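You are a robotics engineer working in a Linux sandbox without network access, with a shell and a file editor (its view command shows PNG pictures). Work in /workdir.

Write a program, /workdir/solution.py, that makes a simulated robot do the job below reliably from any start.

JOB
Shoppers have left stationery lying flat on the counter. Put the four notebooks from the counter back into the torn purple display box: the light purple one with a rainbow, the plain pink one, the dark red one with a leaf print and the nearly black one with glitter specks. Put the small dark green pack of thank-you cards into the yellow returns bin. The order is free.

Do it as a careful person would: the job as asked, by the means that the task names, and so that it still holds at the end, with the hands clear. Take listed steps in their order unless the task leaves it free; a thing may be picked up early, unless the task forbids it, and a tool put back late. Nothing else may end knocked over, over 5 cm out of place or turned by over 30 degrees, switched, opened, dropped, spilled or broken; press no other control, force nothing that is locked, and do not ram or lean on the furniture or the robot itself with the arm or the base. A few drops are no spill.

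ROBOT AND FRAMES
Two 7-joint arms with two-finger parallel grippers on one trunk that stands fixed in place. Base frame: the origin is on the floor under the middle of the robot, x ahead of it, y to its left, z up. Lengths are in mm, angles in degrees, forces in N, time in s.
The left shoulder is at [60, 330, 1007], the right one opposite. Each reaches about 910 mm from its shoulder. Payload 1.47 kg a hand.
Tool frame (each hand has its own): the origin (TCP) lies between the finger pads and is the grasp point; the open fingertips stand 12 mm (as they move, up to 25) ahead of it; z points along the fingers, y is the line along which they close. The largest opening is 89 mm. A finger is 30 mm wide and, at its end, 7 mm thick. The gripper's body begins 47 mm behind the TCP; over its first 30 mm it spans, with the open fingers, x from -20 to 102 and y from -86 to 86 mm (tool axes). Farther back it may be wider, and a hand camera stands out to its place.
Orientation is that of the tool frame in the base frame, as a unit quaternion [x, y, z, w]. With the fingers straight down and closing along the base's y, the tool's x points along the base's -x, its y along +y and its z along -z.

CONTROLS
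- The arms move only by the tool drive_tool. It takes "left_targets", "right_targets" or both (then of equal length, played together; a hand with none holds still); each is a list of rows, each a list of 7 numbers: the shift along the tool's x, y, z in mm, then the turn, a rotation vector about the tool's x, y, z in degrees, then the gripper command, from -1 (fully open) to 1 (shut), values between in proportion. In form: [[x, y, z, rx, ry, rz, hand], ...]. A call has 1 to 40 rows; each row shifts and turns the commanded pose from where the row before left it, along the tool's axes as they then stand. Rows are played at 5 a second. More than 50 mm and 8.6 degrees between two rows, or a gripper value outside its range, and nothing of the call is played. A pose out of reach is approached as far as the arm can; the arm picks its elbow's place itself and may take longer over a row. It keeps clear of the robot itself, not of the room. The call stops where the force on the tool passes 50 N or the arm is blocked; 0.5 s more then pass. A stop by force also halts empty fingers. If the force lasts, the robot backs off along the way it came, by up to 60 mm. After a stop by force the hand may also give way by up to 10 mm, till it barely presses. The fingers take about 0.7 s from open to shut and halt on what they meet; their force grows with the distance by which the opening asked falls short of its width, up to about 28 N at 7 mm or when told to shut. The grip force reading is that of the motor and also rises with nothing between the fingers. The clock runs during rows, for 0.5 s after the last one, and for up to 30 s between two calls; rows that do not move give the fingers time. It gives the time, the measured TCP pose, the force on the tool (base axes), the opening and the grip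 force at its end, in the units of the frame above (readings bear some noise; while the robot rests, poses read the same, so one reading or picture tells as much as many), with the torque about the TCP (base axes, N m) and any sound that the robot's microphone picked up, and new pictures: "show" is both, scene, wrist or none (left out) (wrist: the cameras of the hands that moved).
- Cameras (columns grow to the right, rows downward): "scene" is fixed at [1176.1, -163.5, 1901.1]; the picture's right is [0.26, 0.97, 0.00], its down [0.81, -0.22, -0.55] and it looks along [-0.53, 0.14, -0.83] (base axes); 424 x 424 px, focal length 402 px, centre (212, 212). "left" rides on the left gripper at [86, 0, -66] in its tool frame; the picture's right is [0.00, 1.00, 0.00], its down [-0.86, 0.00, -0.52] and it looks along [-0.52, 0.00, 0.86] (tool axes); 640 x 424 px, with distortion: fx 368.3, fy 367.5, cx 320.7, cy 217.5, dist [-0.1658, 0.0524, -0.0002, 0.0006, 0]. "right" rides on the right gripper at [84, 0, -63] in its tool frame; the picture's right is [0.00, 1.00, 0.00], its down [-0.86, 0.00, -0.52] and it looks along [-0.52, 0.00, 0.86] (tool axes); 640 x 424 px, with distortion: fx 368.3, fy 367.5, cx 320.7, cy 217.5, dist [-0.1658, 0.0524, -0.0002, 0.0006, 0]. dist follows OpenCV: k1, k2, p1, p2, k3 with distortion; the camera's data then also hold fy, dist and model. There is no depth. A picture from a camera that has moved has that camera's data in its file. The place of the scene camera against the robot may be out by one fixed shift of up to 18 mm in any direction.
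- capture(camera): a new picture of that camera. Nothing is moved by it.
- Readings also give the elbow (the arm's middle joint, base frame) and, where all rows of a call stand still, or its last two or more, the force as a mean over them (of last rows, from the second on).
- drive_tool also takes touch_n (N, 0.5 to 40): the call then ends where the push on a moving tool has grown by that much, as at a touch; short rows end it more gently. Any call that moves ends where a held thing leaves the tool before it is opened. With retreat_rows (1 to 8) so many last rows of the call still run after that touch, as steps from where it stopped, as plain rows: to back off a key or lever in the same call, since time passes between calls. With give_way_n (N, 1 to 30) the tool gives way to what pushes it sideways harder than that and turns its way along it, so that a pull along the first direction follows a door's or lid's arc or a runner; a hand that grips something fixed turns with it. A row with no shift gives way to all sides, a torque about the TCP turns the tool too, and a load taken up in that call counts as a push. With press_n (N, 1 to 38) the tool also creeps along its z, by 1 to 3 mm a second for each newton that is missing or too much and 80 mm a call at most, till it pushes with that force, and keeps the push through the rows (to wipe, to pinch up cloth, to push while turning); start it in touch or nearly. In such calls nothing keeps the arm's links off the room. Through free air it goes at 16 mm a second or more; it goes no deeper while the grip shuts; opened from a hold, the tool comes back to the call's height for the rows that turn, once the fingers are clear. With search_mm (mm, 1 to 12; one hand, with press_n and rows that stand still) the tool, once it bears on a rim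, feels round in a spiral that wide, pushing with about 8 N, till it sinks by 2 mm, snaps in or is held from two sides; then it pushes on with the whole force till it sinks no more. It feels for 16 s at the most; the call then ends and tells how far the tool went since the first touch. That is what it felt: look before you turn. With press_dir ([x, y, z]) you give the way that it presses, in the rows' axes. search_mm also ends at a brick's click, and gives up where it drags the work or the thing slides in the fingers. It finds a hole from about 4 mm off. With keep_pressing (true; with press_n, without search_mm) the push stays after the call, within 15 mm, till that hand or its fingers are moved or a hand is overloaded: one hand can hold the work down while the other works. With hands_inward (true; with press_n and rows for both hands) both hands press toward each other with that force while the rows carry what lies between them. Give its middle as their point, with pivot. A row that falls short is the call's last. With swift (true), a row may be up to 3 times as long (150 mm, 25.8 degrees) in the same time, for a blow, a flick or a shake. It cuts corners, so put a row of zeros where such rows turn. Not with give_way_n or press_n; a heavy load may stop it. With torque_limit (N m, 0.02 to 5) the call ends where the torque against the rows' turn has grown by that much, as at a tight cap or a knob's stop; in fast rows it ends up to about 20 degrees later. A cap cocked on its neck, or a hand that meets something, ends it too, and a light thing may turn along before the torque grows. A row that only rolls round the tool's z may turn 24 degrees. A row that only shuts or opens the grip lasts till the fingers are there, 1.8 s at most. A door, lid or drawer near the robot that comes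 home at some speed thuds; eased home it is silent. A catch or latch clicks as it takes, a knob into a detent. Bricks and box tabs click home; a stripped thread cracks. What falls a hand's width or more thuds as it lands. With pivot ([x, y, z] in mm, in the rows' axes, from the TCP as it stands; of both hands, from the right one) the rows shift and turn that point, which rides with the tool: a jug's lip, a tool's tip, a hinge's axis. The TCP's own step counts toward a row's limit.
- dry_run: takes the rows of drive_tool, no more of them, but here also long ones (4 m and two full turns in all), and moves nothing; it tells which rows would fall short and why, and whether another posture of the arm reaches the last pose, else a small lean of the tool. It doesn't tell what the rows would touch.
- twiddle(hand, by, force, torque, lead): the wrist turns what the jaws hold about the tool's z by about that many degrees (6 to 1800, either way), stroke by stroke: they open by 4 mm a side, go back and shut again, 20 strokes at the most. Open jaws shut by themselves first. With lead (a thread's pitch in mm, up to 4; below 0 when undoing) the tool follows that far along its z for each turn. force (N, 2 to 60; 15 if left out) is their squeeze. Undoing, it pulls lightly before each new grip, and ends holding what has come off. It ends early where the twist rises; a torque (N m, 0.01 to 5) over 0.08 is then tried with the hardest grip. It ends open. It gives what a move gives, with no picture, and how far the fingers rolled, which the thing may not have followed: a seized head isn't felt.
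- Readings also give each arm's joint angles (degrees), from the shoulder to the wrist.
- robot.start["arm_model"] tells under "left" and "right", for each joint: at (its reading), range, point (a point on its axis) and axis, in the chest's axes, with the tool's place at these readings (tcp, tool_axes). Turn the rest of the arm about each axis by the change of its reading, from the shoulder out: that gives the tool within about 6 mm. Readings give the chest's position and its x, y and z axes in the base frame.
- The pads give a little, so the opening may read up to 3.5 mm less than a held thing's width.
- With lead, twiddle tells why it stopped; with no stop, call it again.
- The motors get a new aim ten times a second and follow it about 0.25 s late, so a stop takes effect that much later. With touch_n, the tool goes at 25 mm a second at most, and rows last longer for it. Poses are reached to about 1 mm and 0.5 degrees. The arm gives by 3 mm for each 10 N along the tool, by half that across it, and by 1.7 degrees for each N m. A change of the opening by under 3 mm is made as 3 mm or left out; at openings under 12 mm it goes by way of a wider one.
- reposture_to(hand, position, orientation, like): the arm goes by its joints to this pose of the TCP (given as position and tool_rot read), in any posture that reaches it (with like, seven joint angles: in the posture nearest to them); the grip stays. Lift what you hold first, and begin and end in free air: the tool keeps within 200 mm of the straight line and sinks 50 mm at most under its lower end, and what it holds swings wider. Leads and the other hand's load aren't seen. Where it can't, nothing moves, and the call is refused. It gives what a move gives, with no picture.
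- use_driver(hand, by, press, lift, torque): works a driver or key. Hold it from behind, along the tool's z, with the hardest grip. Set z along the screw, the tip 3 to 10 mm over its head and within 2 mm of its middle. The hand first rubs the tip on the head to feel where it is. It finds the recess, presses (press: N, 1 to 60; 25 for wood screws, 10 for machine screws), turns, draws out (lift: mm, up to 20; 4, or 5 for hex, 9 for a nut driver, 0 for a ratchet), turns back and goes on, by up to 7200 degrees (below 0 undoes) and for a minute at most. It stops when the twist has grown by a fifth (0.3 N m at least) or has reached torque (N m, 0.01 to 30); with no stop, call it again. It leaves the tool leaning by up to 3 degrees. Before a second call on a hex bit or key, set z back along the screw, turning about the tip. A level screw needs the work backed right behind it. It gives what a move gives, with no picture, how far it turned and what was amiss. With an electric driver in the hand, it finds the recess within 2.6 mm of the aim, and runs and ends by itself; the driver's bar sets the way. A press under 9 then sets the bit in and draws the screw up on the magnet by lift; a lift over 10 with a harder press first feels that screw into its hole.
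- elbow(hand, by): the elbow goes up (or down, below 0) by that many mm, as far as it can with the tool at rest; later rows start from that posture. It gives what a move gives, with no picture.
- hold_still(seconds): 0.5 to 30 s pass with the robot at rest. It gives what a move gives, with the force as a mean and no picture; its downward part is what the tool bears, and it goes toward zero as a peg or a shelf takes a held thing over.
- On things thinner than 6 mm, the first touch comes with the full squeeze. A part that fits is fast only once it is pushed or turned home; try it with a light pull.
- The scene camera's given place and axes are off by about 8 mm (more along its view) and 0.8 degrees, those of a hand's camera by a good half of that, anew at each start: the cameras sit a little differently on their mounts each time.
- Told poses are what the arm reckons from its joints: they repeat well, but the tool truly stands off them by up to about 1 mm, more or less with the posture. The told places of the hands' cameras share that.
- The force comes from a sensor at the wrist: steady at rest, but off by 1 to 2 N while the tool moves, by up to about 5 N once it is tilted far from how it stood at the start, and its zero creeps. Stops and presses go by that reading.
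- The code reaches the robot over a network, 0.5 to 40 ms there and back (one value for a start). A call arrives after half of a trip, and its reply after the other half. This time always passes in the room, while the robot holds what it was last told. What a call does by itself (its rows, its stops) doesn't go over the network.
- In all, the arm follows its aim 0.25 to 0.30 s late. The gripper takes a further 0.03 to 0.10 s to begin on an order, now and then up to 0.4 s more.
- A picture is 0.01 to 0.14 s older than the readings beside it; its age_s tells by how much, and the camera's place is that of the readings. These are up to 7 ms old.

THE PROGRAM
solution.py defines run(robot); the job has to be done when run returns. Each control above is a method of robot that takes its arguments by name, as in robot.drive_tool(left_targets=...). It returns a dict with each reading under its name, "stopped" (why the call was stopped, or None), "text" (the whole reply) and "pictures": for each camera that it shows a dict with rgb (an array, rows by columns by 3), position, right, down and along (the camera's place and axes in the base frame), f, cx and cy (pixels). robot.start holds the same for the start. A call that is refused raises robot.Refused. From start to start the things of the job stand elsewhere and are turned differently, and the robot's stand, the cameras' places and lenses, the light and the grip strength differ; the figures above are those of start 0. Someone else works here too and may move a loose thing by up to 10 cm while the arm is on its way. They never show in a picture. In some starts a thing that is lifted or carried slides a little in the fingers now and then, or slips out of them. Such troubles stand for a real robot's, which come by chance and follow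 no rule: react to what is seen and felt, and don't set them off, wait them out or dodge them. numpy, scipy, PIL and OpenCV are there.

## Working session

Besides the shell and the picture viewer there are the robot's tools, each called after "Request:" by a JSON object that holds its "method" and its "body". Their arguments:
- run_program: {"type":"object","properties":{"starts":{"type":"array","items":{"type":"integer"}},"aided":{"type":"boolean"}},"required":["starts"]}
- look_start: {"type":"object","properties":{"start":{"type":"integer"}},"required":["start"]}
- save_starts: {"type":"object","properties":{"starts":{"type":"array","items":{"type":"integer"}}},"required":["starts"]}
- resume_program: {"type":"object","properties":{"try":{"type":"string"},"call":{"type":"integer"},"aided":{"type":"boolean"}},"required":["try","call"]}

Start 0 reads:
clock: 0.0
left_position: [307.7, 89.4, 1282.8]
left_tool_rot: [0.0, 1.0, 0.0, 0.0]
left_force: [0.0, 0.0, 0.0]
left_torque: [0.0, 0.0, 0.0]
left_finger_gap: 88.7
left_grip_force: 0.1
left_joint angles: [40.1, -10.3, 3.2, 73.2, 0.7, 117.1, -136.5]
left_elbow: [58.0, 327.9, 1305.2]
right_position: [364.0, -144.2, 1218.9]
right_tool_rot: [0.0, 1.0, 0.0, 0.0]
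right_force: [0.0, 0.0, 0.0]
right_torque: [0.0, 0.0, 0.0]
right_finger_gap: 88.7
right_grip_force: 0.0
right_joint angles: [64.2, -18.2, -24.0, 91.1, -7.6, 105.5, -140.7]
right_elbow: [59.0, -381.0, 1300.2]
chest position: [0.1, 0.0, 1007.0]
chest axes: [[1.0, 0.0, 0.0], [0.0, 1.0, 0.0], [0.0, 0.0, 1.0]]
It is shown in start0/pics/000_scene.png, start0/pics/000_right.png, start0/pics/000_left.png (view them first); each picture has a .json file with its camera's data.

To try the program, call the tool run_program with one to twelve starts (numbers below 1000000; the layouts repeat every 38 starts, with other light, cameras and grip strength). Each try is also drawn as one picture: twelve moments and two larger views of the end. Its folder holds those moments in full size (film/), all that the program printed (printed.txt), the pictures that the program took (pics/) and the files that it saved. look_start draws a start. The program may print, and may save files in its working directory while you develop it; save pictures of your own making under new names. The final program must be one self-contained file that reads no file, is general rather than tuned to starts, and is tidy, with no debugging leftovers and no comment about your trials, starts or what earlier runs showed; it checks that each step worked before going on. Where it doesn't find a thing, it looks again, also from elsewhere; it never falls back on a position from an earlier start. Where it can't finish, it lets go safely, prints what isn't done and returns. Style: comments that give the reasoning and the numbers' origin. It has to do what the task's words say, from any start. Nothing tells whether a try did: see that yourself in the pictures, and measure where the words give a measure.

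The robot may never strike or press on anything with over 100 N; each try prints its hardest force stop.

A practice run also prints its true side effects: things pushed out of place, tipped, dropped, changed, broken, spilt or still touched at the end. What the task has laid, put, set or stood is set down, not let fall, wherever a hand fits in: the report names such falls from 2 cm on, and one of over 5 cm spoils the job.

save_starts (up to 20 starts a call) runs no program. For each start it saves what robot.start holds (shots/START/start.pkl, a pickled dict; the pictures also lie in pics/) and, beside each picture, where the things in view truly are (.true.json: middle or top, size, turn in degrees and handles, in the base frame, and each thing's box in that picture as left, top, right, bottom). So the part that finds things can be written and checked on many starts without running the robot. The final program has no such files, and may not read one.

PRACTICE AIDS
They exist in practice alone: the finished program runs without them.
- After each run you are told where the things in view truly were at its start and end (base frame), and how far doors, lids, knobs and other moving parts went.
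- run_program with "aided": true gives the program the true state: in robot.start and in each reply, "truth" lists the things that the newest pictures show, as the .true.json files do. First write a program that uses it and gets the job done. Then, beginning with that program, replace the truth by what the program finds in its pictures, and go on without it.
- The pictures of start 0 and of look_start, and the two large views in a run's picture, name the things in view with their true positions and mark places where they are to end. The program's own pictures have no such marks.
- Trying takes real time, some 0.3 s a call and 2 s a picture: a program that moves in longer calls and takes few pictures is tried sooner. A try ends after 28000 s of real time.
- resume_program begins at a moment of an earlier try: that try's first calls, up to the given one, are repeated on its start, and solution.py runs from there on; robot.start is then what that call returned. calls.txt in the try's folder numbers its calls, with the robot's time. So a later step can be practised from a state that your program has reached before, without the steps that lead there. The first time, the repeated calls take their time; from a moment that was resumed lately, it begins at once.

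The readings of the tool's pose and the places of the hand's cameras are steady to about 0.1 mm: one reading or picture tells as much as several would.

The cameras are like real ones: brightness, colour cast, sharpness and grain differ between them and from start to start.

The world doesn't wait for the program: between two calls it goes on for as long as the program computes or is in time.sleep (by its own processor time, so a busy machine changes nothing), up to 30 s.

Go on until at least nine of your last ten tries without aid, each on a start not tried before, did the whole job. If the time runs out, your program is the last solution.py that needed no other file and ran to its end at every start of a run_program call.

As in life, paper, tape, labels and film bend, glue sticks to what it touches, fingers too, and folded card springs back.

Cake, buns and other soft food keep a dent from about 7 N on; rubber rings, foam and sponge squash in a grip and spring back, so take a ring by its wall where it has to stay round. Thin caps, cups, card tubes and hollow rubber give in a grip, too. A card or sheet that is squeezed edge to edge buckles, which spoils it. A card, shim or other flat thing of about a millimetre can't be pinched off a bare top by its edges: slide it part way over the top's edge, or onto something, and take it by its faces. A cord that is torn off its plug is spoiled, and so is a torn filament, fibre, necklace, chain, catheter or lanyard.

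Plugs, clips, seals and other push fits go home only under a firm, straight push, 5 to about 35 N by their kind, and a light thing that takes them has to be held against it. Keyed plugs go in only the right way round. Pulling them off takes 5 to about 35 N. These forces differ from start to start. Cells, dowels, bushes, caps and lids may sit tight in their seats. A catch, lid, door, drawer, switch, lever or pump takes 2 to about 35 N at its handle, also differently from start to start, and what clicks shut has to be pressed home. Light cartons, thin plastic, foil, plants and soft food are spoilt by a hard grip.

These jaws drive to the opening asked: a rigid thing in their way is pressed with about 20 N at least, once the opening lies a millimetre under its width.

View /workdir/start0/pics/000_scene.png

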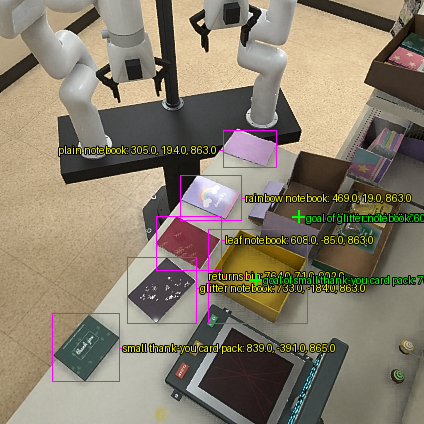

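View /workdir/start0/pics/000_right.png

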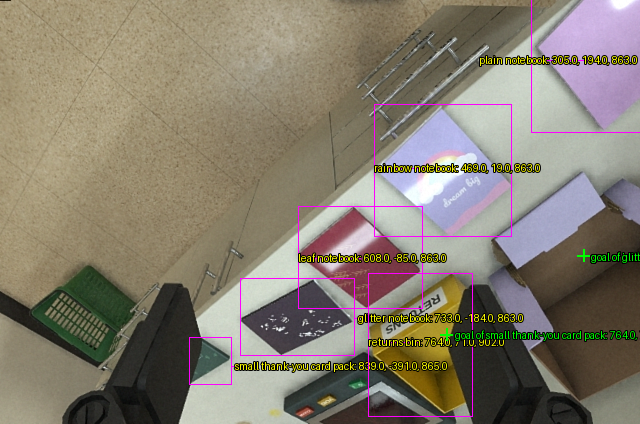

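View /workdir/start0/pics/000_left.png

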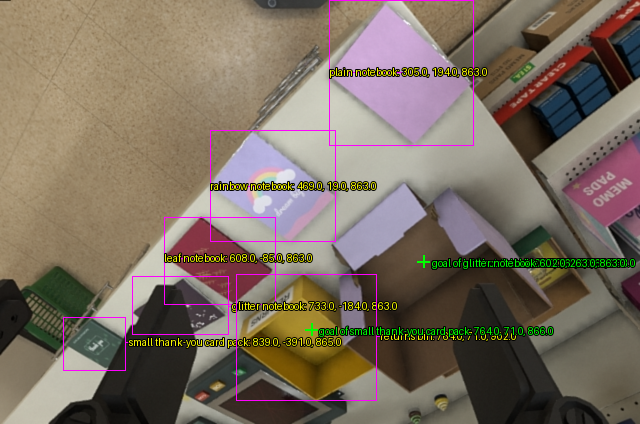

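```bash
cd /workdir; ls -laR . | head -50; cat start0/pics/*.json; nproc; free -g; python3 -c "import cv2, scipy, numpy; print(cv2.__version__, scipy.__version__, numpy.__version__)"; pip list 2>/dev/null
```

```text
.:
total 16
drwxr-xr-x  4 agent agent 4096 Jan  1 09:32 .
drwxr-xr-x 22 root  root  4096 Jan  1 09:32 ..
drwxr-xr-x  2 agent agent 4096 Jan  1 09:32 pics
drwxr-xr-x  3 agent agent 4096 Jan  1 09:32 start0

./pics:
total 8
drwxr-xr-x 2 agent agent 4096 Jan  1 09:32 .
drwxr-xr-x 4 agent agent 4096 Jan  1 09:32 ..

./start0:
total 12
drwxr-xr-x 3 agent agent 4096 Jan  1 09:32 .
drwxr-xr-x 4 agent agent 4096 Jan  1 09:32 ..
drwxr-xr-x 2 agent agent 4096 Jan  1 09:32 pics

./start0/pics:
total 1152
drwxr-xr-x 2 agent agent   4096 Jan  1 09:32 .
drwxr-xr-x 3 agent agent   4096 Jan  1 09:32 ..
-rw-r--r-- 1 agent agent    271 Jan  1  1970 000_left.json
-rw-r--r-- 1 agent agent 381199 Jan  1  1970 000_left.png
-rw-r--r-- 1 agent agent    273 Jan  1  1970 000_right.json
-rw-r--r-- 1 agent agent 451326 Jan  1  1970 000_right.png
-rw-r--r-- 1 agent agent    195 Jan  1  1970 000_scene.json
-rw-r--r-- 1 agent agent 318575 Jan  1  1970 000_scene.png
{"position": [221.6, 89.9, 1348.3], "right": [-0.0012, 1.0, 0.0013], "down": [0.8556, 0.0003, 0.5178], "along": [0.5178, 0.0018, -0.8556], "f": 368.3, "cx": 320.7, "cy": 217.5, "fy": 367.5, "dist": [-0.1658, 0.0524, -0.0002, 0.0006, 0], "model": "radial", "age_s": 0.044}{"position": [281.4, -144.4, 1282.3], "right": [-0.0009, 1.0, 0.0011], "down": [0.8557, 0.0002, 0.5176], "along": [0.5176, 0.0014, -0.8557], "f": 368.3, "cx": 320.7, "cy": 217.5, "fy": 367.5, "dist": [-0.1658, 0.0524, -0.0002, 0.0006, 0], "model": "radial", "age_s": 0.022}{"position": [1176.1, -163.5, 1901.1], "right": [0.2585, 0.966, 0.0], "down": [0.806, -0.2157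, -0.5512], "along": [-0.5324, 0.1425, -0.8344], "f": 402.2, "cx": 212.0, "cy": 212.0, "age_s": 0.093}2
               total        used        free      shared  buff/cache   available
Mem:               3           0           3           0           0           3
Swap:              0           0           0
4.12.0 1.16.1 2.3.5
```

Request:
{"method": "save_starts", "body": {"starts": [0,1,2,3,4,5,6,7,8,9,10,11,12,13,14,15,16,17,18,19]}}

```text
shots/0: start.pkl, pics/000_scene.true.json, pics/000_right.true.json, pics/000_left.true.json
shots/1: start.pkl, pics/000_scene.true.json, pics/000_right.true.json, pics/000_left.true.json
shots/2: start.pkl, pics/000_scene.true.json, pics/000_right.true.json, pics/000_left.true.json
shots/3: start.pkl, pics/000_scene.true.json, pics/000_right.true.json, pics/000_left.true.json
shots/4: start.pkl, pics/000_scene.true.json, pics/000_right.true.json, pics/000_left.true.json
shots/5: start.pkl, pics/000_scene.true.json, pics/000_right.true.json, pics/000_left.true.json
shots/6: start.pkl, pics/000_scene.true.json, pics/000_right.true.json, pics/000_left.true.json
shots/7: start.pkl, pics/000_scene.true.json, pics/000_right.true.json, pics/000_left.true.json
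shots/8: start.pkl, pics/000_scene.true.json, pics/000_right.true.json, pics/000_left.true.json
shots/9: start.pkl, pics/000_scene.true.json, pics/000_right.true.json, pics/000_left.true.json
shots/10: start.pkl, pics/000_scene.true.json, pics/000_right.true.json, pics/000_left.true.json
shots/11: start.pkl, pics/000_scene.true.json, pics/000_right.true.json, pics/000_left.true.json
shots/12: start.pkl, pics/000_scene.true.json, pics/000_right.true.json, pics/000_left.true.json
shots/13: start.pkl, pics/000_scene.true.json, pics/000_right.true.json, pics/000_left.true.json
shots/14: start.pkl, pics/000_scene.true.json, pics/000_right.true.json, pics/000_left.true.json
shots/15: start.pkl, pics/000_scene.true.json, pics/000_right.true.json, pics/000_left.true.json
shots/16: start.pkl, pics/000_scene.true.json, pics/000_right.true.json, pics/000_left.true.json
shots/17: start.pkl, pics/000_scene.true.json, pics/000_right.true.json, pics/000_left.true.json
shots/18: start.pkl, pics/000_scene.true.json, pics/000_right.true.json, pics/000_left.true.json
shots/19: start.pkl, pics/000_scene.true.json, pics/000_right.true.json, pics/000_left.true.json
```

Request:
{"method": "look_start", "body": {"start": 1}}

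```text
clock: 0.0
left_position: [314.4, -62.5, 1219.1]
left_tool_rot: [0.0, 1.0, 0.0, 0.0]
left_force: [0.0, 0.0, 0.0]
left_torque: [0.0, 0.0, 0.0]
left_finger_gap: 88.7
left_grip_force: 0.0
left_joint angles: [54.7, 6.8, 2.7, 66.2, -0.4, 106.9, -122.7]
left_elbow: [108.0, 258.0, 1291.9]
right_position: [261.4, -292.6, 1295.0]
right_tool_rot: [0.001, 1.0, 0.001, 0.0]
right_force: [0.0, 0.0, 0.0]
right_torque: [0.0, 0.0, 0.0]
right_finger_gap: 88.7
right_grip_force: 0.0
right_joint angles: [73.0, -39.3, -21.9, 85.7, -17.9, 130.0, -135.9]
right_elbow: [34.8, -476.9, 1265.1]
chest position: [-0.0, 0.1, 1007.1]
chest axes: [[1.0, -0.0002, 0.0], [0.0002, 1.0, 0.0], [0.0, 0.0, 1.0]]
pictures: runs/002_start1/pics/000_scene.png, runs/002_start1/pics/000_right.png, runs/002_start1/pics/000_left.png
```

Request:
{"method": "save_starts", "body": {"starts": [20,21,22,23,24,25,26,27,28,29,30,31,32,33,34,35,36,37,38,39]}}

```text
shots/20: start.pkl, pics/000_scene.true.json, pics/000_right.true.json, pics/000_left.true.json
shots/21: start.pkl, pics/000_scene.true.json, pics/000_right.true.json, pics/000_left.true.json
shots/22: start.pkl, pics/000_scene.true.json, pics/000_right.true.json, pics/000_left.true.json
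shots/23: start.pkl, pics/000_scene.true.json, pics/000_right.true.json, pics/000_left.true.json
shots/24: start.pkl, pics/000_scene.true.json, pics/000_right.true.json, pics/000_left.true.json
shots/25: start.pkl, pics/000_scene.true.json, pics/000_right.true.json, pics/000_left.true.json
shots/26: start.pkl, pics/000_scene.true.json, pics/000_right.true.json, pics/000_left.true.json
shots/27: start.pkl, pics/000_scene.true.json, pics/000_right.true.json, pics/000_left.true.json
shots/28: start.pkl, pics/000_scene.true.json, pics/000_right.true.json, pics/000_left.true.json
shots/29: start.pkl, pics/000_scene.true.json, pics/000_right.true.json, pics/000_left.true.json
shots/30: start.pkl, pics/000_scene.true.json, pics/000_right.true.json, pics/000_left.true.json
shots/31: start.pkl, pics/000_scene.true.json, pics/000_right.true.json, pics/000_left.true.json
shots/32: start.pkl, pics/000_scene.true.json, pics/000_right.true.json, pics/000_left.true.json
shots/33: start.pkl, pics/000_scene.true.json, pics/000_right.true.json, pics/000_left.true.json
shots/34: start.pkl, pics/000_scene.true.json, pics/000_right.true.json, pics/000_left.true.json
shots/35: start.pkl, pics/000_scene.true.json, pics/000_right.true.json, pics/000_left.true.json
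shots/36: start.pkl, pics/000_scene.true.json, pics/000_right.true.json, pics/000_left.true.json
shots/37: start.pkl, pics/000_scene.true.json, pics/000_right.true.json, pics/000_left.true.json
shots/38: start.pkl, pics/000_scene.true.json, pics/000_right.true.json, pics/000_left.true.json
shots/39: start.pkl, pics/000_scene.true.json, pics/000_right.true.json, pics/000_left.true.json
```

```bash
cd /workdir; ls shots/0 shots/0/pics; cat shots/0/pics/*.true.json; python3 -c "
import pickle
s=pickle.load(open('shots/0/start.pkl','rb'))
for k,v in s.items():
    if k=='pictures':
        for c,p in v.items(): print(c,{a:(b if a!='rgb' else b.shape) for a,b in p.items()})
    else: print(k,v)
"
```

```text
shots/0:
pics
start.pkl

shots/0/pics:
000_left.json
000_left.png
000_left.true.json
000_right.json
000_right.png
000_right.true.json
000_scene.json
000_scene.png
000_scene.true.json
{"time_s": 0.0, "things": [{"name": "rainbow notebook", "centre": [469.0, 19.0, 863.0], "size": [108.0, 152.0, 7.0], "yaw": 139.0, "tilt": 0, "foot_top_z": [860.0, 867.0], "box": [210, 130, 335, 241]}, {"name": "torn display box", "top": [602.0, 263.0, 863.0], "size": [226.0, 130.0], "yaw": -45.0}, {"name": "plain notebook", "centre": [305.0, 194.0, 863.0], "size": [108.0, 152.0, 7.0], "yaw": -38.0, "tilt": 0, "foot_top_z": [860.0, 867.0], "box": [329, 0, 473, 145]}, {"name": "leaf notebook", "centre": [608.0, -85.0, 863.0], "size": [108.0, 152.0, 7.0], "yaw": -45.0, "tilt": 0, "foot_top_z": [860.0, 867.0], "box": [164, 217, 275, 304]}, {"name": "glitter notebook", "centre": [733.0, -184.0, 863.0], "size": [108.0, 152.0, 7.0], "yaw": 36.0, "tilt": 0, "foot_top_z": [860.0, 867.0], "box": [132, 276, 228, 334]}, {"name": "small thank-you card pack", "centre": [839.0, -391.0, 865.0], "size": [125.0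, 105.0, 10.0], "yaw": 132.0, "tilt": 0, "foot_top_z": [860.0, 869.0], "box": [63, 317, 125, 370]}, {"name": "returns bin", "centre": [764.0, 71.0, 902.0], "size": [170.0, 200.0, 85.0], "yaw": -45.0, "tilt": 0, "foot_top_z": [860.0, 945.0], "box": [236, 274, 376, 400]}]}{"time_s": 0.0, "things": [{"name": "rainbow notebook", "centre": [469.0, 19.0, 863.0], "size": [108.0, 152.0, 7.0], "yaw": 139.0, "tilt": 0, "foot_top_z": [860.0, 867.0], "box": [374, 104, 511, 236]}, {"name": "torn display box", "top": [602.0, 263.0, 863.0], "size": [226.0, 130.0], "yaw": -45.0}, {"name": "plain notebook", "centre": [305.0, 194.0, 863.0], "size": [108.0, 152.0, 7.0], "yaw": -38.0, "tilt": 0, "foot_top_z": [860.0, 867.0], "box": [531, -7, 655, 132]}, {"name": "leaf notebook", "centre": [608.0, -85.0, 863.0], "size": [108.0, 152.0, 7.0], "yaw": -45.0, "tilt": 0, "foot_top_z": [860.0, 867.0], "box": [298, 206, 422, 308]}, {"name": "glitter notebook", "centre": [733.0, -184.0, 863.0], "size": [108.0, 152.0, 7.0], "yaw": 36.0, "tilt": 0, "foot_top_z": [860.0, 867.0], "box": [240, 278, 354, 355]}, {"name": "small thank-you card pack", "centre": [839.0, -391.0, 865.0], "size": [125.0, 105.0, 10.0], "yaw": 132.0, "tilt": 0, "foot_top_z": [860.0, 869.0], "box": [189, 337, 231, 384]}, {"name": "returns bin", "centre": [764.0, 71.0, 902.0], "size": [170.0, 200.0, 85.0], "yaw": -45.0, "tilt": 0, "foot_top_z": [860.0, 945.0], "box": [368, 273, 472, 416]}]}{"time_s": 0.0, "things": [{"name": "rainbow notebook", "centre": [469.0, 19.0, 863.0], "size": [108.0, 152.0, 7.0], "yaw": 139.0, "tilt": 0, "foot_top_z": [860.0, 867.0], "box": [180, 175, 241, 220]}, {"name": "torn display box", "top": [602.0, 263.0, 863.0], "size": [226.0, 130.0], "yaw": -45.0}, {"name": "plain notebook", "centre": [305.0, 194.0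, 863.0], "size": [108.0, 152.0, 7.0], "yaw": -38.0, "tilt": 0, "foot_top_z": [860.0, 867.0], "box": [223, 130, 276, 167]}, {"name": "leaf notebook", "centre": [608.0, -85.0, 863.0], "size": [108.0, 152.0, 7.0], "yaw": -45.0, "tilt": 0, "foot_top_z": [860.0, 867.0], "box": [156, 216, 221, 270]}, {"name": "glitter notebook", "centre": [733.0, -184.0, 863.0], "size": [108.0, 152.0, 7.0], "yaw": 36.0, "tilt": 0, "foot_top_z": [860.0, 867.0], "box": [127, 257, 196, 323]}, {"name": "small thank-you card pack", "centre": [839.0, -391.0, 865.0], "size": [125.0, 105.0, 10.0], "yaw": 132.0, "tilt": 0, "foot_top_z": [860.0, 869.0], "box": [52, 313, 119, 381]}, {"name": "returns bin", "centre": [764.0, 71.0, 902.0], "size": [170.0, 200.0, 85.0], "yaw": -45.0, "tilt": 0, "foot_top_z": [860.0, 945.0], "box": [208, 229, 307, 323]}]}stopped None
text clock: 0.0
left_position: [307.7, 89.4, 1282.8]
left_tool_rot: [0.0, 1.0, 0.0, 0.0]
left_force: [0.0, 0.0, 0.0]
left_torque: [0.0, 0.0, 0.0]
left_finger_gap: 88.7
left_grip_force: 0.1
left_joint angles: [40.1, -10.3, 3.2, 73.2, 0.7, 117.1, -136.5]
left_elbow: [58.0, 327.9, 1305.2]
right_position: [364.0, -144.2, 1218.9]
right_tool_rot: [0.0, 1.0, 0.0, 0.0]
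right_force: [0.0, 0.0, 0.0]
right_torque: [0.0, 0.0, 0.0]
right_finger_gap: 88.7
right_grip_force: 0.0
right_joint angles: [64.2, -18.2, -24.0, 91.1, -7.6, 105.5, -140.7]
right_elbow: [59.0, -381.0, 1300.2]
chest position: [0.1, 0.0, 1007.0]
chest axes: [[1.0, 0.0, 0.0], [0.0, 1.0, 0.0], [0.0, 0.0, 1.0]]
clock 0.0
left_position [307.7, 89.4, 1282.8]
left_tool_rot [0.0, 1.0, 0.0, 0.0]
left_force [0.0, 0.0, 0.0]
left_torque [0.0, 0.0, 0.0]
left_finger_gap 88.7
left_grip_force 0.1
left_joint angles [40.1, -10.3, 3.2, 73.2, 0.7, 117.1, -136.5]
left_elbow [58.0, 327.9, 1305.2]
right_position [364.0, -144.2, 1218.9]
right_tool_rot [0.0, 1.0, 0.0, 0.0]
right_force [0.0, 0.0, 0.0]
right_torque [0.0, 0.0, 0.0]
right_finger_gap 88.7
right_grip_force 0.0
right_joint angles [64.2, -18.2, -24.0, 91.1, -7.6, 105.5, -140.7]
right_elbow [59.0, -381.0, 1300.2]
chest position [0.1, 0.0, 1007.0]
chest axes [[1.0, 0.0, 0.0], [0.0, 1.0, 0.0], [0.0, 0.0, 1.0]]
scene {'position': array([1176.1, -163.5, 1901.1]), 'right': array([0.2585, 0.966 , 0.    ]), 'down': array([ 0.806 , -0.2157, -0.5512]), 'along': array([-0.5324,  0.1425, -0.8344]), 'f': 402.2, 'cx': 212.0, 'cy': 212.0, 'age_s': 0.093, 'rgb': (424, 424, 3)}
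right {'position': array([ 281.4, -144.4, 1282.3]), 'right': array([-9.0e-04,  1.0e+00,  1.1e-03]), 'down': array([8.557e-01, 2.000e-04, 5.176e-01]), 'along': array([ 0.5176,  0.0014, -0.8557]), 'f': 368.3, 'cx': 320.7, 'cy': 217.5, 'fy': 367.5, 'dist': array([-0.1658,  0.0524, -0.0002,  0.0006,  0.    ]), 'model': 'radial', 'age_s': 0.022, 'rgb': (424, 640, 3)}
left {'position': array([ 221.6,   89.9, 1348.3]), 'right': array([-0.0012,  1.    ,  0.0013]), 'down': array([8.556e-01, 3.000e-04, 5.178e-01]), 'along': array([ 0.5178,  0.0018, -0.8556]), 'f': 368.3, 'cx': 320.7, 'cy': 217.5, 'fy': 367.5, 'dist': array([-0.1658,  0.0524, -0.0002,  0.0006,  0.    ]), 'model': 'radial', 'age_s': 0.044, 'rgb': (424, 640, 3)}
arm_model {'left': {'at': [40.06, -10.27, 3.2, 73.18, 0.68, 117.05, -136.46], 'range': [[-175.0, 175.0], [-116.0, 118.0], [-175.0, 175.0], [-3.0, 181.0], [-175.0, 175.0], [-95.0, 178.0], [-175.0, 175.0]], 'point': [[60.0, 330.0, 0.0], [60.0, 330.0, 0.0], [20.0, 363.6, 288.3], [57.6, 328.2, 297.7], [252.7, 141.9, 522.5], [252.7, 141.9, 522.5], [307.8, 89.5, 425.5]], 'axis': [[0.0, 0.0, -1.0], [0.6436, 0.7654, 0.0], [0.1364, -0.1147, -0.984], [0.6846, 0.7289, 0.0099], [-0.646, 0.6129, -0.4551], [0.6885, 0.7252, -0.0007], [0.0003, 0.0007, 1.0]], 'slides': [False, False, False, False, False, False, False], 'tcp': [307.7, 89.4, 275.7], 'tool_axes': [[-1.0, -0.0005, 0.0003], [-0.0005, 1.0, -0.0007], [-0.0003, -0.0007, -1.0]]}, 'right': {'at': [64.24, -18.18, -23.96, 91.1, -7.57, 105.49, -140.69], 'range': [[-175.0, 175.0], [-116.0, 118.0], [-175.0, 175.0], [-3.0, 181.0], [-175.0, 175.0], [-95.0, 178.0], [-175.0, 175.0]], 'point': [[60.0, -330.0, 0.0], [60.0, -330.0, 0.0], [20.3, -412.3, 278.4], [59.3, -380.5, 293.3], [305.3, -192.3, 458.7], [305.3, -192.3, 458.7],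 [364.1, -144.1, 361.7]], 'axis': [[0.0, 0.0, 1.0], [-0.9006, 0.4346, 0.0], [-0.1356, -0.281, 0.9501], [-0.6553, 0.7447, 0.1267], [0.7456, 0.6107, 0.2667], [-0.6336, 0.7737, -0.0003], [-0.0001, -0.0004, -1.0]], 'slides': [False, False, False, False, False, False, False], 'tcp': [364.0, -144.2, 211.9], 'tool_axes': [[-1.0, -0.0001, 0.0001], [-0.0001, 1.0, -0.0004], [-0.0001, -0.0004, -1.0]]}}
```

```bash
cd /workdir; mkdir -p tmp; cat > tools.py <<'E'
import pickle, json, numpy as np, cv2
def load(s):
    st=pickle.load(open(f'/workdir/shots/{s}/start.pkl','rb'))
    tr={}
    for c in ['scene','left','right']:
        for t in json.load(open(f'/workdir/shots/{s}/pics/000_{c}.true.json'))['things']:
            tr.setdefault(t['name'],t)
    return st,tr
def save(p,im): cv2.imwrite(p,cv2.cvtColor(im,cv2.COLOR_RGB2BGR))
E
python3 -c "
from tools import *
for k in range(4):
    ims=[]
    for s in range(k*12,min(40,k*12+12)):
        st,tr=load(s); im=st['pictures']['scene']['rgb'].copy()
        cv2.putText(im,str(s),(5,20),0,0.7,(255,0,0),2); ims.append(im)
    while len(ims)<12: ims.append(ims[0]*0)
    save(f'tmp/m{k}.png',np.vstack([np.hstack(ims[i*4:i*4+4]) for i in range(3)]))
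for s in range(40):
    st,tr=load(s)
    print(s, st['pictures']['scene']['position'], ' | '.join(n.split()[0][:5]+' '+' '.join('%d'%x for x in t.get('centre',t.get('top')))+' y%d'%t['yaw'] for n,t in sorted(tr.items())))
print({(n,tuple(t['size'])) for s in range(40) for n,t in load(s)[1].items()})
"
```

```text
0 [1176.1 -163.5 1901.1] glitt 733 -184 863 y36 | leaf 608 -85 863 y-45 | plain 305 194 863 y-38 | rainb 469 19 863 y139 | retur 764 71 902 y-45 | small 839 -391 865 y132 | torn 602 263 863 y-45Traceback (most recent call last):
  File "<string>", line 12, in <module>
    print(s, st['pictures']['scene']['position'], ' | '.join(n.split()[0][:5]+' '+' '.join('%d'%x for x in t.get('centre',t.get('top')))+' y%d'%t['yaw'] for n,t in sorted(tr.items())))
                                                  ~~~~~~~~~~^^^^^^^^^^^^^^^^^^^^^^^^^^^^^^^^^^^^^^^^^^^^^^^^^^^^^^^^^^^^^^^^^^^^^^^^^^^^^^^^^^^^^^^^^^^^^^^^^^^^^^^^^^^^^^^^^^^^^^^^^^^
  File "<string>", line 12, in <genexpr>
    print(s, st['pictures']['scene']['position'], ' | '.join(n.split()[0][:5]+' '+' '.join('%d'%x for x in t.get('centre',t.get('top')))+' y%d'%t['yaw'] for n,t in sorted(tr.items())))
                                                                                                                                                ~^^^^^^^
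KeyError: 'yaw'
```

View /workdir/tmp/m0.png

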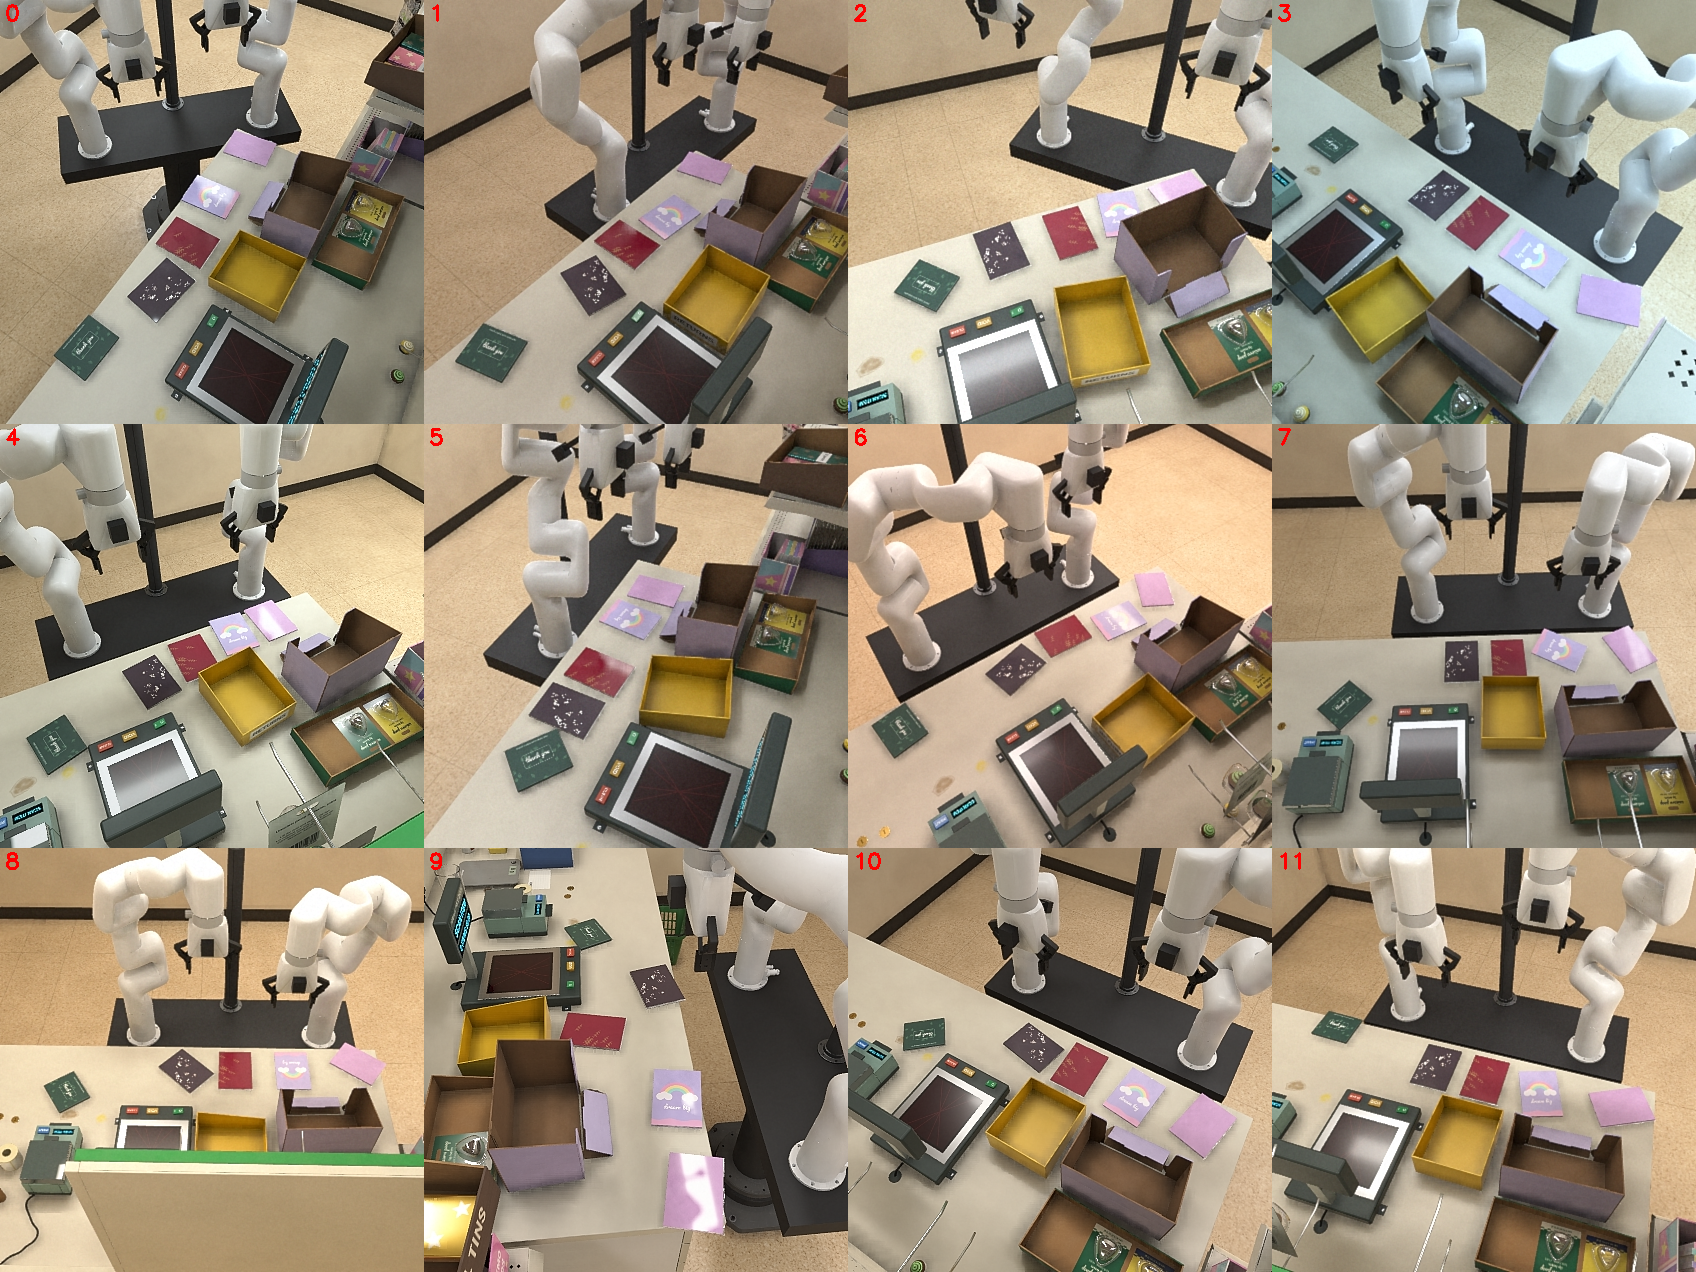

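```bash
cd /workdir; python3 -c "
from tools import *
for s in range(40):
    st,tr=load(s)
    print(s, ' | '.join(n.split()[0][:5]+' '+' '.join('%d'%x for x in t.get('centre',t.get('top')))+' y%d'%t.get('yaw',999) for n,t in sorted(tr.items())))
print({(n,tuple(t.get('size',()))) for s in range(40) for n,t in load(s)[1].items()})
print(load(1)[1])
"
```

```text
0 glitt 733 -184 863 y36 | leaf 608 -85 863 y-45 | plain 305 194 863 y-38 | rainb 469 19 863 y139 | retur 764 71 902 y-45 | small 839 -391 865 y132 | torn 602 263 863 y-45
1 glitt 293 -649 863 y74 | leaf 270 -490 863 y-90 | memo 610 75 926 y-90 | penci 637 158 1225 y-90 | plain 249 -79 863 y-77 | rainb 297 -330 863 y-7 | retur 565 -502 902 y3 | small 250 -931 865 y18 | torn 405 -248 870 y999 | torn 511 -240 863 y-90
2 glitt 640 -209 863 y-41 | leaf 512 -68 863 y134 | plain 247 167 863 y50 | rainb 394 36 863 y122 | retur 754 112 902 y125 | small 807 -322 865 y-90 | torn 491 208 863 y139
3 clear 506 -300 898 y999 | glitt 320 -140 863 y-90 | leaf 320 10 863 y-90 | plain 285 416 863 y26 | price 506 -163 899 y999 | rainb 310 195 863 y1 | retur 666 8 902 y-99 | small 391 -533 865 y-89 | torn 455 252 870 y999 | torn 561 260 863 y-90 | void 506 -240 898 y999
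4 clear 556 -350 898 y999 | glitt 397 -182 863 y99 | leaf 370 -40 863 y-90 | plain 336 246 863 y-88 | price 556 -213 899 y999 | rainb 337 112 863 y86 | retur 572 23 902 y98 | small 476 -459 865 y-165 | torn 490 277 870 y999 | torn 595 293 863 y-86 | void 556 -290 898 y999
5 glitt 270 -590 863 y-90 | leaf 284 -454 863 y-93 | memo 610 125 926 y-90 | penci 637 208 1225 y-90 | plain 292 -96 863 y-87 | rainb 274 -243 863 y-96 | retur 520 -448 902 y-76 | seale 637 208 1184 y-97 | small 280 -728 865 y52 | torn 405 -198 870 y999 | torn 511 -190 863 y-90
6 clear 556 -250 898 y999 | glitt 359 -123 863 y13 | leaf 337 64 863 y-4 | plain 352 438 863 y-120 | price 556 -113 899 y999 | rainb 390 249 863 y-6 | retur 714 53 902 y3 | small 347 -483 865 y8 | torn 611 310 863 y-90 | void 556 -190 898 y999
7 glitt 370 -190 863 y-90 | leaf 370 -40 863 y-90 | plain 343 359 863 y-67 | rainb 339 129 863 y-31 | retur 561 -47 902 y-93 | small 509 -538 865 y140 | torn 505 202 870 y999 | torn 611 210 863 y-90
8 glitt 324 -150 863 y-43 | leaf 320 10 863 y-90 | plain 285 415 863 y143 | price 506 -163 899 y999 | rainb 318 196 863 y-89 | retur 621 -6 902 y179 | small 416 -523 865 y35 | torn 455 252 870 y999 | torn 561 260 863 y-90
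9 glitt 374 -179 863 y13 | leaf 553 -23 863 y77 | plain 370 420 863 y-12 | rainb 372 198 863 y171 | retur 758 15 902 y92 | small 557 -434 865 y114 | torn 555 252 870 y999 | torn 661 260 863 y-90
10 clear 556 -250 898 y999 | glitt 372 -97 863 y168 | leaf 370 60 863 y-90 | plain 358 424 863 y-104 | price 556 -113 899 y999 | rainb 372 234 863 y83 | retur 590 60 902 y-90 | small 502 -411 865 y-49 | torn 505 302 870 y999 | torn 611 310 863 y-90 | void 556 -190 898 y999
11 clear 556 -250 898 y999 | glitt 370 -90 863 y-90 | leaf 370 60 863 y-90 | plain 351 444 863 y-155 | price 556 -113 899 y999 | rainb 373 221 863 y108 | retur 590 60 902 y-90 | small 311 -449 865 y88 | torn 611 310 863 y-90 | void 556 -190 898 y999
12 clear 506 -200 898 y999 | glitt 377 -75 863 y93 | leaf 271 99 863 y-178 | plain 282 412 863 y84 | price 506 -63 899 y999 | rainb 310 270 863 y-90 | retur 560 97 902 y-1 | small 316 -439 865 y-110 | torn 416 404 870 y999 | torn 522 395 863 y-100 | void 506 -140 898 y999
13 glitt 690 -195 863 y140 | leaf 608 -85 863 y-45 | plain 320 165 863 y-68 | rainb 494 37 863 y-82 | retur 764 71 902 y-45 | small 858 -360 865 y53 | torn 602 263 863 y-45
14 glitt 714 -237 863 y-60 | leaf 547 -131 863 y115 | plain 295 124 863 y93 | rainb 440 21 863 y-32 | retur 774 79 902 y144 | small 851 -350 865 y-179 | torn 566 227 863 y-45
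15 glitt 679 -226 863 y-45 | leaf 573 -120 863 y-45 | plain 257 144 863 y-144 | rainb 455 12 863 y-141 | retur 735 29 902 y119 | seale 374 598 1184 y-52 | small 825 -249 865 y132 | torn 497 146 870 y999 | torn 566 227 863 y-45
16 glitt 326 -613 863 y168 | leaf 246 -451 863 y-92 | memo 610 125 926 y-90 | plain 239 -87 863 y-98 | rainb 247 -263 863 y-178 | retur 586 -447 902 y-95 | small 309 -891 865 y147 | torn 449 -190 863 y83
17 glitt 670 -193 863 y34 | leaf 541 -60 863 y143 | plain 253 214 863 y-123 | rainb 433 66 863 y-64 | retur 728 106 902 y-45 | small 826 -305 865 y-1 | torn 497 217 870 y999 | torn 566 298 863 y-45
18 glitt 672 -284 863 y32 | leaf 674 -15 863 y-161 | plain 292 124 863 y133 | rainb 446 32 863 y33 | retur 817 132 902 y-136 | small 878 -282 865 y-43 | torn 566 227 863 y-45
19 clear 506 -200 898 y999 | glitt 353 -47 863 y-96 | leaf 320 110 863 y-90 | plain 346 457 863 y-49 | price 506 -63 899 y999 | rainb 310 270 863 y-90 | retur 561 100 902 y96 | small 312 -399 865 y-36 | torn 561 360 863 y-90 | void 506 -140 898 y999
20 clear 506 -300 898 y999 | glitt 301 -149 863 y-58 | leaf 308 30 863 y-91 | plain 276 364 863 y19 | price 506 -163 899 y999 | rainb 310 170 863 y-90 | retur 510 -3 902 y-83 | small 443 -451 865 y5 | torn 561 260 863 y-90 | void 506 -240 898 y999
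21 glitt 270 -590 863 y-90 | leaf 238 -436 863 y64 | penci 637 208 1225 y-90 | plain 292 -84 863 y13 | rainb 260 -280 863 y-90 | retur 490 -440 902 y-90 | small 270 -830 865 y-83 | torn 405 -198 870 y999 | torn 511 -190 863 y-90
22 glitt 637 -207 863 y134 | leaf 501 -114 863 y40 | plain 286 182 863 y-125 | rainb 398 39 863 y124 | retur 702 52 902 y-50 | small 835 -327 865 y-43 | torn 531 263 863 y-45
23 glitt 618 -280 863 y125 | leaf 537 -155 863 y-45 | plain 250 102 863 y38 | rainb 446 -16 863 y35 | retur 693 0 902 y-45 | small 797 -402 865 y10 | torn 462 111 870 y999 | torn 531 192 863 y-45
24 clear 556 -250 898 y999 | glitt 473 -89 863 y2 | leaf 370 60 863 y-90 | plain 379 436 863 y-168 | price 556 -113 899 y999 | rainb 382 190 863 y87 | retur 713 57 902 y-96 | small 376 -502 865 y-5 | torn 505 302 870 y999 | torn 611 310 863 y-90 | void 556 -190 898 y999
25 glitt 742 -197 863 y142 | leaf 567 -130 863 y-109 | plain 372 92 863 y-47 | rainb 453 -14 863 y-45 | retur 728 35 902 y-45 | small 830 -359 865 y-23 | torn 566 227 863 y-45
26 glitt 370 -190 863 y-90 | leaf 379 -49 863 y88 | plain 342 366 863 y143 | price 556 -212 899 y999 | rainb 328 142 863 y-92 | retur 590 -40 902 y-90 | small 381 -491 865 y63 | torn 484 238 870 y999 | torn 590 234 863 y-97 | void 556 -290 898 y999
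27 glitt 370 -90 863 y-90 | leaf 350 64 863 y118 | plain 401 402 863 y-41 | price 556 -113 899 y999 | rainb 360 220 863 y-90 | retur 569 55 902 y-94 | small 385 -418 865 y-62 | torn 505 302 870 y999 | torn 611 310 863 y-90
28 glitt 664 -210 863 y44 | leaf 533 -130 863 y132 | plain 319 156 863 y12 | rainb 417 21 863 y-45 | retur 703 51 902 y134 | small 873 -353 865 y-67 | torn 499 234 863 y136
29 glitt 693 -172 863 y146 | leaf 507 -91 863 y-47 | plain 245 142 863 y52 | rainb 411 66 863 y118 | retur 757 122 902 y37 | small 890 -328 865 y77 | torn 462 182 870 y999 | torn 531 263 863 y-45
30 glitt 228 -554 863 y-88 | leaf 250 -417 863 y81 | penci 637 208 1225 y-90 | plain 253 -40 863 y-41 | rainb 285 -227 863 y-77 | retur 644 -454 902 y88 | seale 627 121 1185 y-96 | small 271 -731 865 y-179 | torn 405 -198 870 y999 | torn 511 -190 863 y-90
31 glitt 671 -162 863 y42 | leaf 537 -85 863 y-45 | plain 233 175 863 y-69 | rainb 407 31 863 y98 | retur 759 143 902 y142 | small 793 -306 865 y115 | torn 462 182 870 y999 | torn 531 263 863 y-45
32 clear 556 -250 898 y999 | glitt 356 -100 863 y-78 | leaf 338 48 863 y-92 | plain 337 433 863 y117 | price 556 -113 899 y999 | rainb 360 220 863 y-90 | retur 661 53 902 y-83 | small 435 -477 865 y-43 | torn 549 300 863 y82 | void 556 -190 898 y999
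33 glitt 483 -151 863 y41 | leaf 420 10 863 y-90 | plain 408 396 863 y-78 | price 606 -162 899 y999 | rainb 410 186 863 y108 | retur 781 -9 902 y96 | small 483 -420 865 y-179 | torn 618 342 944 y91 | void 606 -240 898 y999
34 glitt 714 -191 863 y-45 | leaf 597 -92 863 y-122 | plain 306 169 863 y-10 | rainb 488 67 863 y-54 | retur 764 71 902 y-45 | small 790 -313 865 y-29 | torn 601 263 863 y-45
35 glitt 651 -276 863 y110 | leaf 511 -165 863 y-61 | plain 274 88 863 y144 | rainb 395 -47 863 y-132 | retur 722 9 904 y57 | small 886 -366 865 y71 | torn 462 111 870 y999 | torn 531 192 863 y-45
36 glitt 660 -246 863 y158 | leaf 573 -120 863 y-45 | plain 323 145 863 y10 | rainb 436 -30 863 y-108 | retur 815 92 902 y-131 | small 806 -303 865 y-132 | torn 566 227 863 y-45
37 clear 506 -300 898 y999 | glitt 373 -141 863 y-172 | leaf 320 10 863 y-90 | plain 341 372 863 y80 | price 506 -163 899 y999 | rainb 370 204 863 y-175 | retur 659 15 902 y-88 | small 415 -433 865 y-161 | torn 455 252 870 y999 | torn 561 260 863 y-90 | void 506 -240 898 y999
38 glitt 733 -184 863 y36 | leaf 608 -85 863 y-45 | plain 305 195 863 y-38 | rainb 469 19 863 y139 | retur 764 71 902 y-45 | small 839 -391 865 y132 | torn 532 182 870 y999 | torn 601 263 863 y-45
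39 glitt 293 -649 863 y74 | leaf 270 -490 863 y-90 | memo 610 75 926 y-90 | penci 637 158 1225 y-90 | plain 249 -79 863 y-77 | rainb 297 -330 863 y-7 | retur 565 -502 902 y3 | seale 637 158 1184 y-97 | small 250 -931 865 y18 | torn 405 -248 870 y999 | torn 511 -240 863 y-90
{('torn display box', (258.0, 158.0, 168.0)), ('sealed pencil tin', (72.0, 192.0, 23.0)), ('leaf notebook', (108.0, 152.0, 7.0)), ('rainbow notebook', (108.0, 152.0, 7.0)), ('torn box flap', ()), ('plain notebook', (108.0, 152.0, 7.0)), ('returns bin', (170.0, 200.0, 85.0)), ('price checker switch', ()), ('clear key', ()), ('memo pad', (80.0, 125.0, 12.0)), ('small thank-you card pack', (125.0, 105.0, 10.0)), ('torn display box', (226.0, 130.0)), ('pencil tin tray', (306.0, 252.0, 114.0)), ('void key', ()), ('glitter notebook', (108.0, 152.0, 7.0))}
{'rainbow notebook': {'name': 'rainbow notebook', 'centre': [297.0, -330.0, 863.0], 'size': [108.0, 152.0, 7.0], 'yaw': -7.0, 'tilt': 0, 'foot_top_z': [860.0, 867.0], 'box': [214, 195, 277, 241]}, 'torn display box': {'name': 'torn display box', 'top': [511.0, -240.0, 863.0], 'size': [226.0, 130.0], 'yaw': -90.0}, 'plain notebook': {'name': 'plain notebook', 'centre': [249.0, -79.0, 863.0], 'size': [108.0, 152.0, 7.0], 'yaw': -77.0, 'tilt': 0, 'foot_top_z': [860.0, 867.0], 'box': [253, 152, 308, 186]}, 'leaf notebook': {'name': 'leaf notebook', 'centre': [270.0, -490.0, 863.0], 'size': [108.0, 152.0, 7.0], 'yaw': -90.0, 'tilt': 0, 'foot_top_z': [860.0, 867.0], 'box': [170, 219, 238, 270]}, 'glitter notebook': {'name': 'glitter notebook', 'centre': [293.0, -649.0, 863.0], 'size': [108.0, 152.0, 7.0], 'yaw': 74.0, 'tilt': 0, 'foot_top_z': [860.0, 867.0], 'box': [135, 255, 203, 317]}, 'small thank-you card pack': {'name': 'small thank-you card pack', 'centre':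 [250.0, -931.0, 865.0], 'size': [125.0, 105.0, 10.0], 'yaw': 18.0, 'tilt': 0, 'foot_top_z': [860.0, 869.0], 'box': [31, 322, 106, 383]}, 'returns bin': {'name': 'returns bin', 'centre': [565.0, -502.0, 902.0], 'size': [170.0, 200.0, 85.0], 'yaw': 3.0, 'tilt': 0, 'foot_top_z': [860.0, 945.0], 'box': [239, 244, 346, 356]}, 'pencil tin tray': {'name': 'pencil tin tray', 'centre': [637.0, 158.0, 1225.0], 'size': [306.0, 252.0, 114.0], 'yaw': -90.0, 'tilt': 0, 'foot_top_z': [1168.0, 1282.0], 'box': [398, 64, 424, 110]}, 'torn box flap': {'name': 'torn box flap', 'centre': [405.0, -248.0, 870.0], 'handles': [[377.0, -246.0, 868.0]], 'moves': 'turns', 'axis': [-0.04, 1.0, 0.0], 'pivot': [432.0, -169.0, 862.0], 'now': -0.0, 'shut_open': [88.0, 0.0], 'box': [269, 198, 314, 238]}, 'memo pad': {'name': 'memo pad', 'centre': [610.0, 75.0, 926.0], 'size': [80.0, 125.0, 12.0], 'yaw': -90.0, 'tilt': 80, 'foot_top_z': [863.0, 988.0], 'box': [409, 157, 424, 178]}}
```

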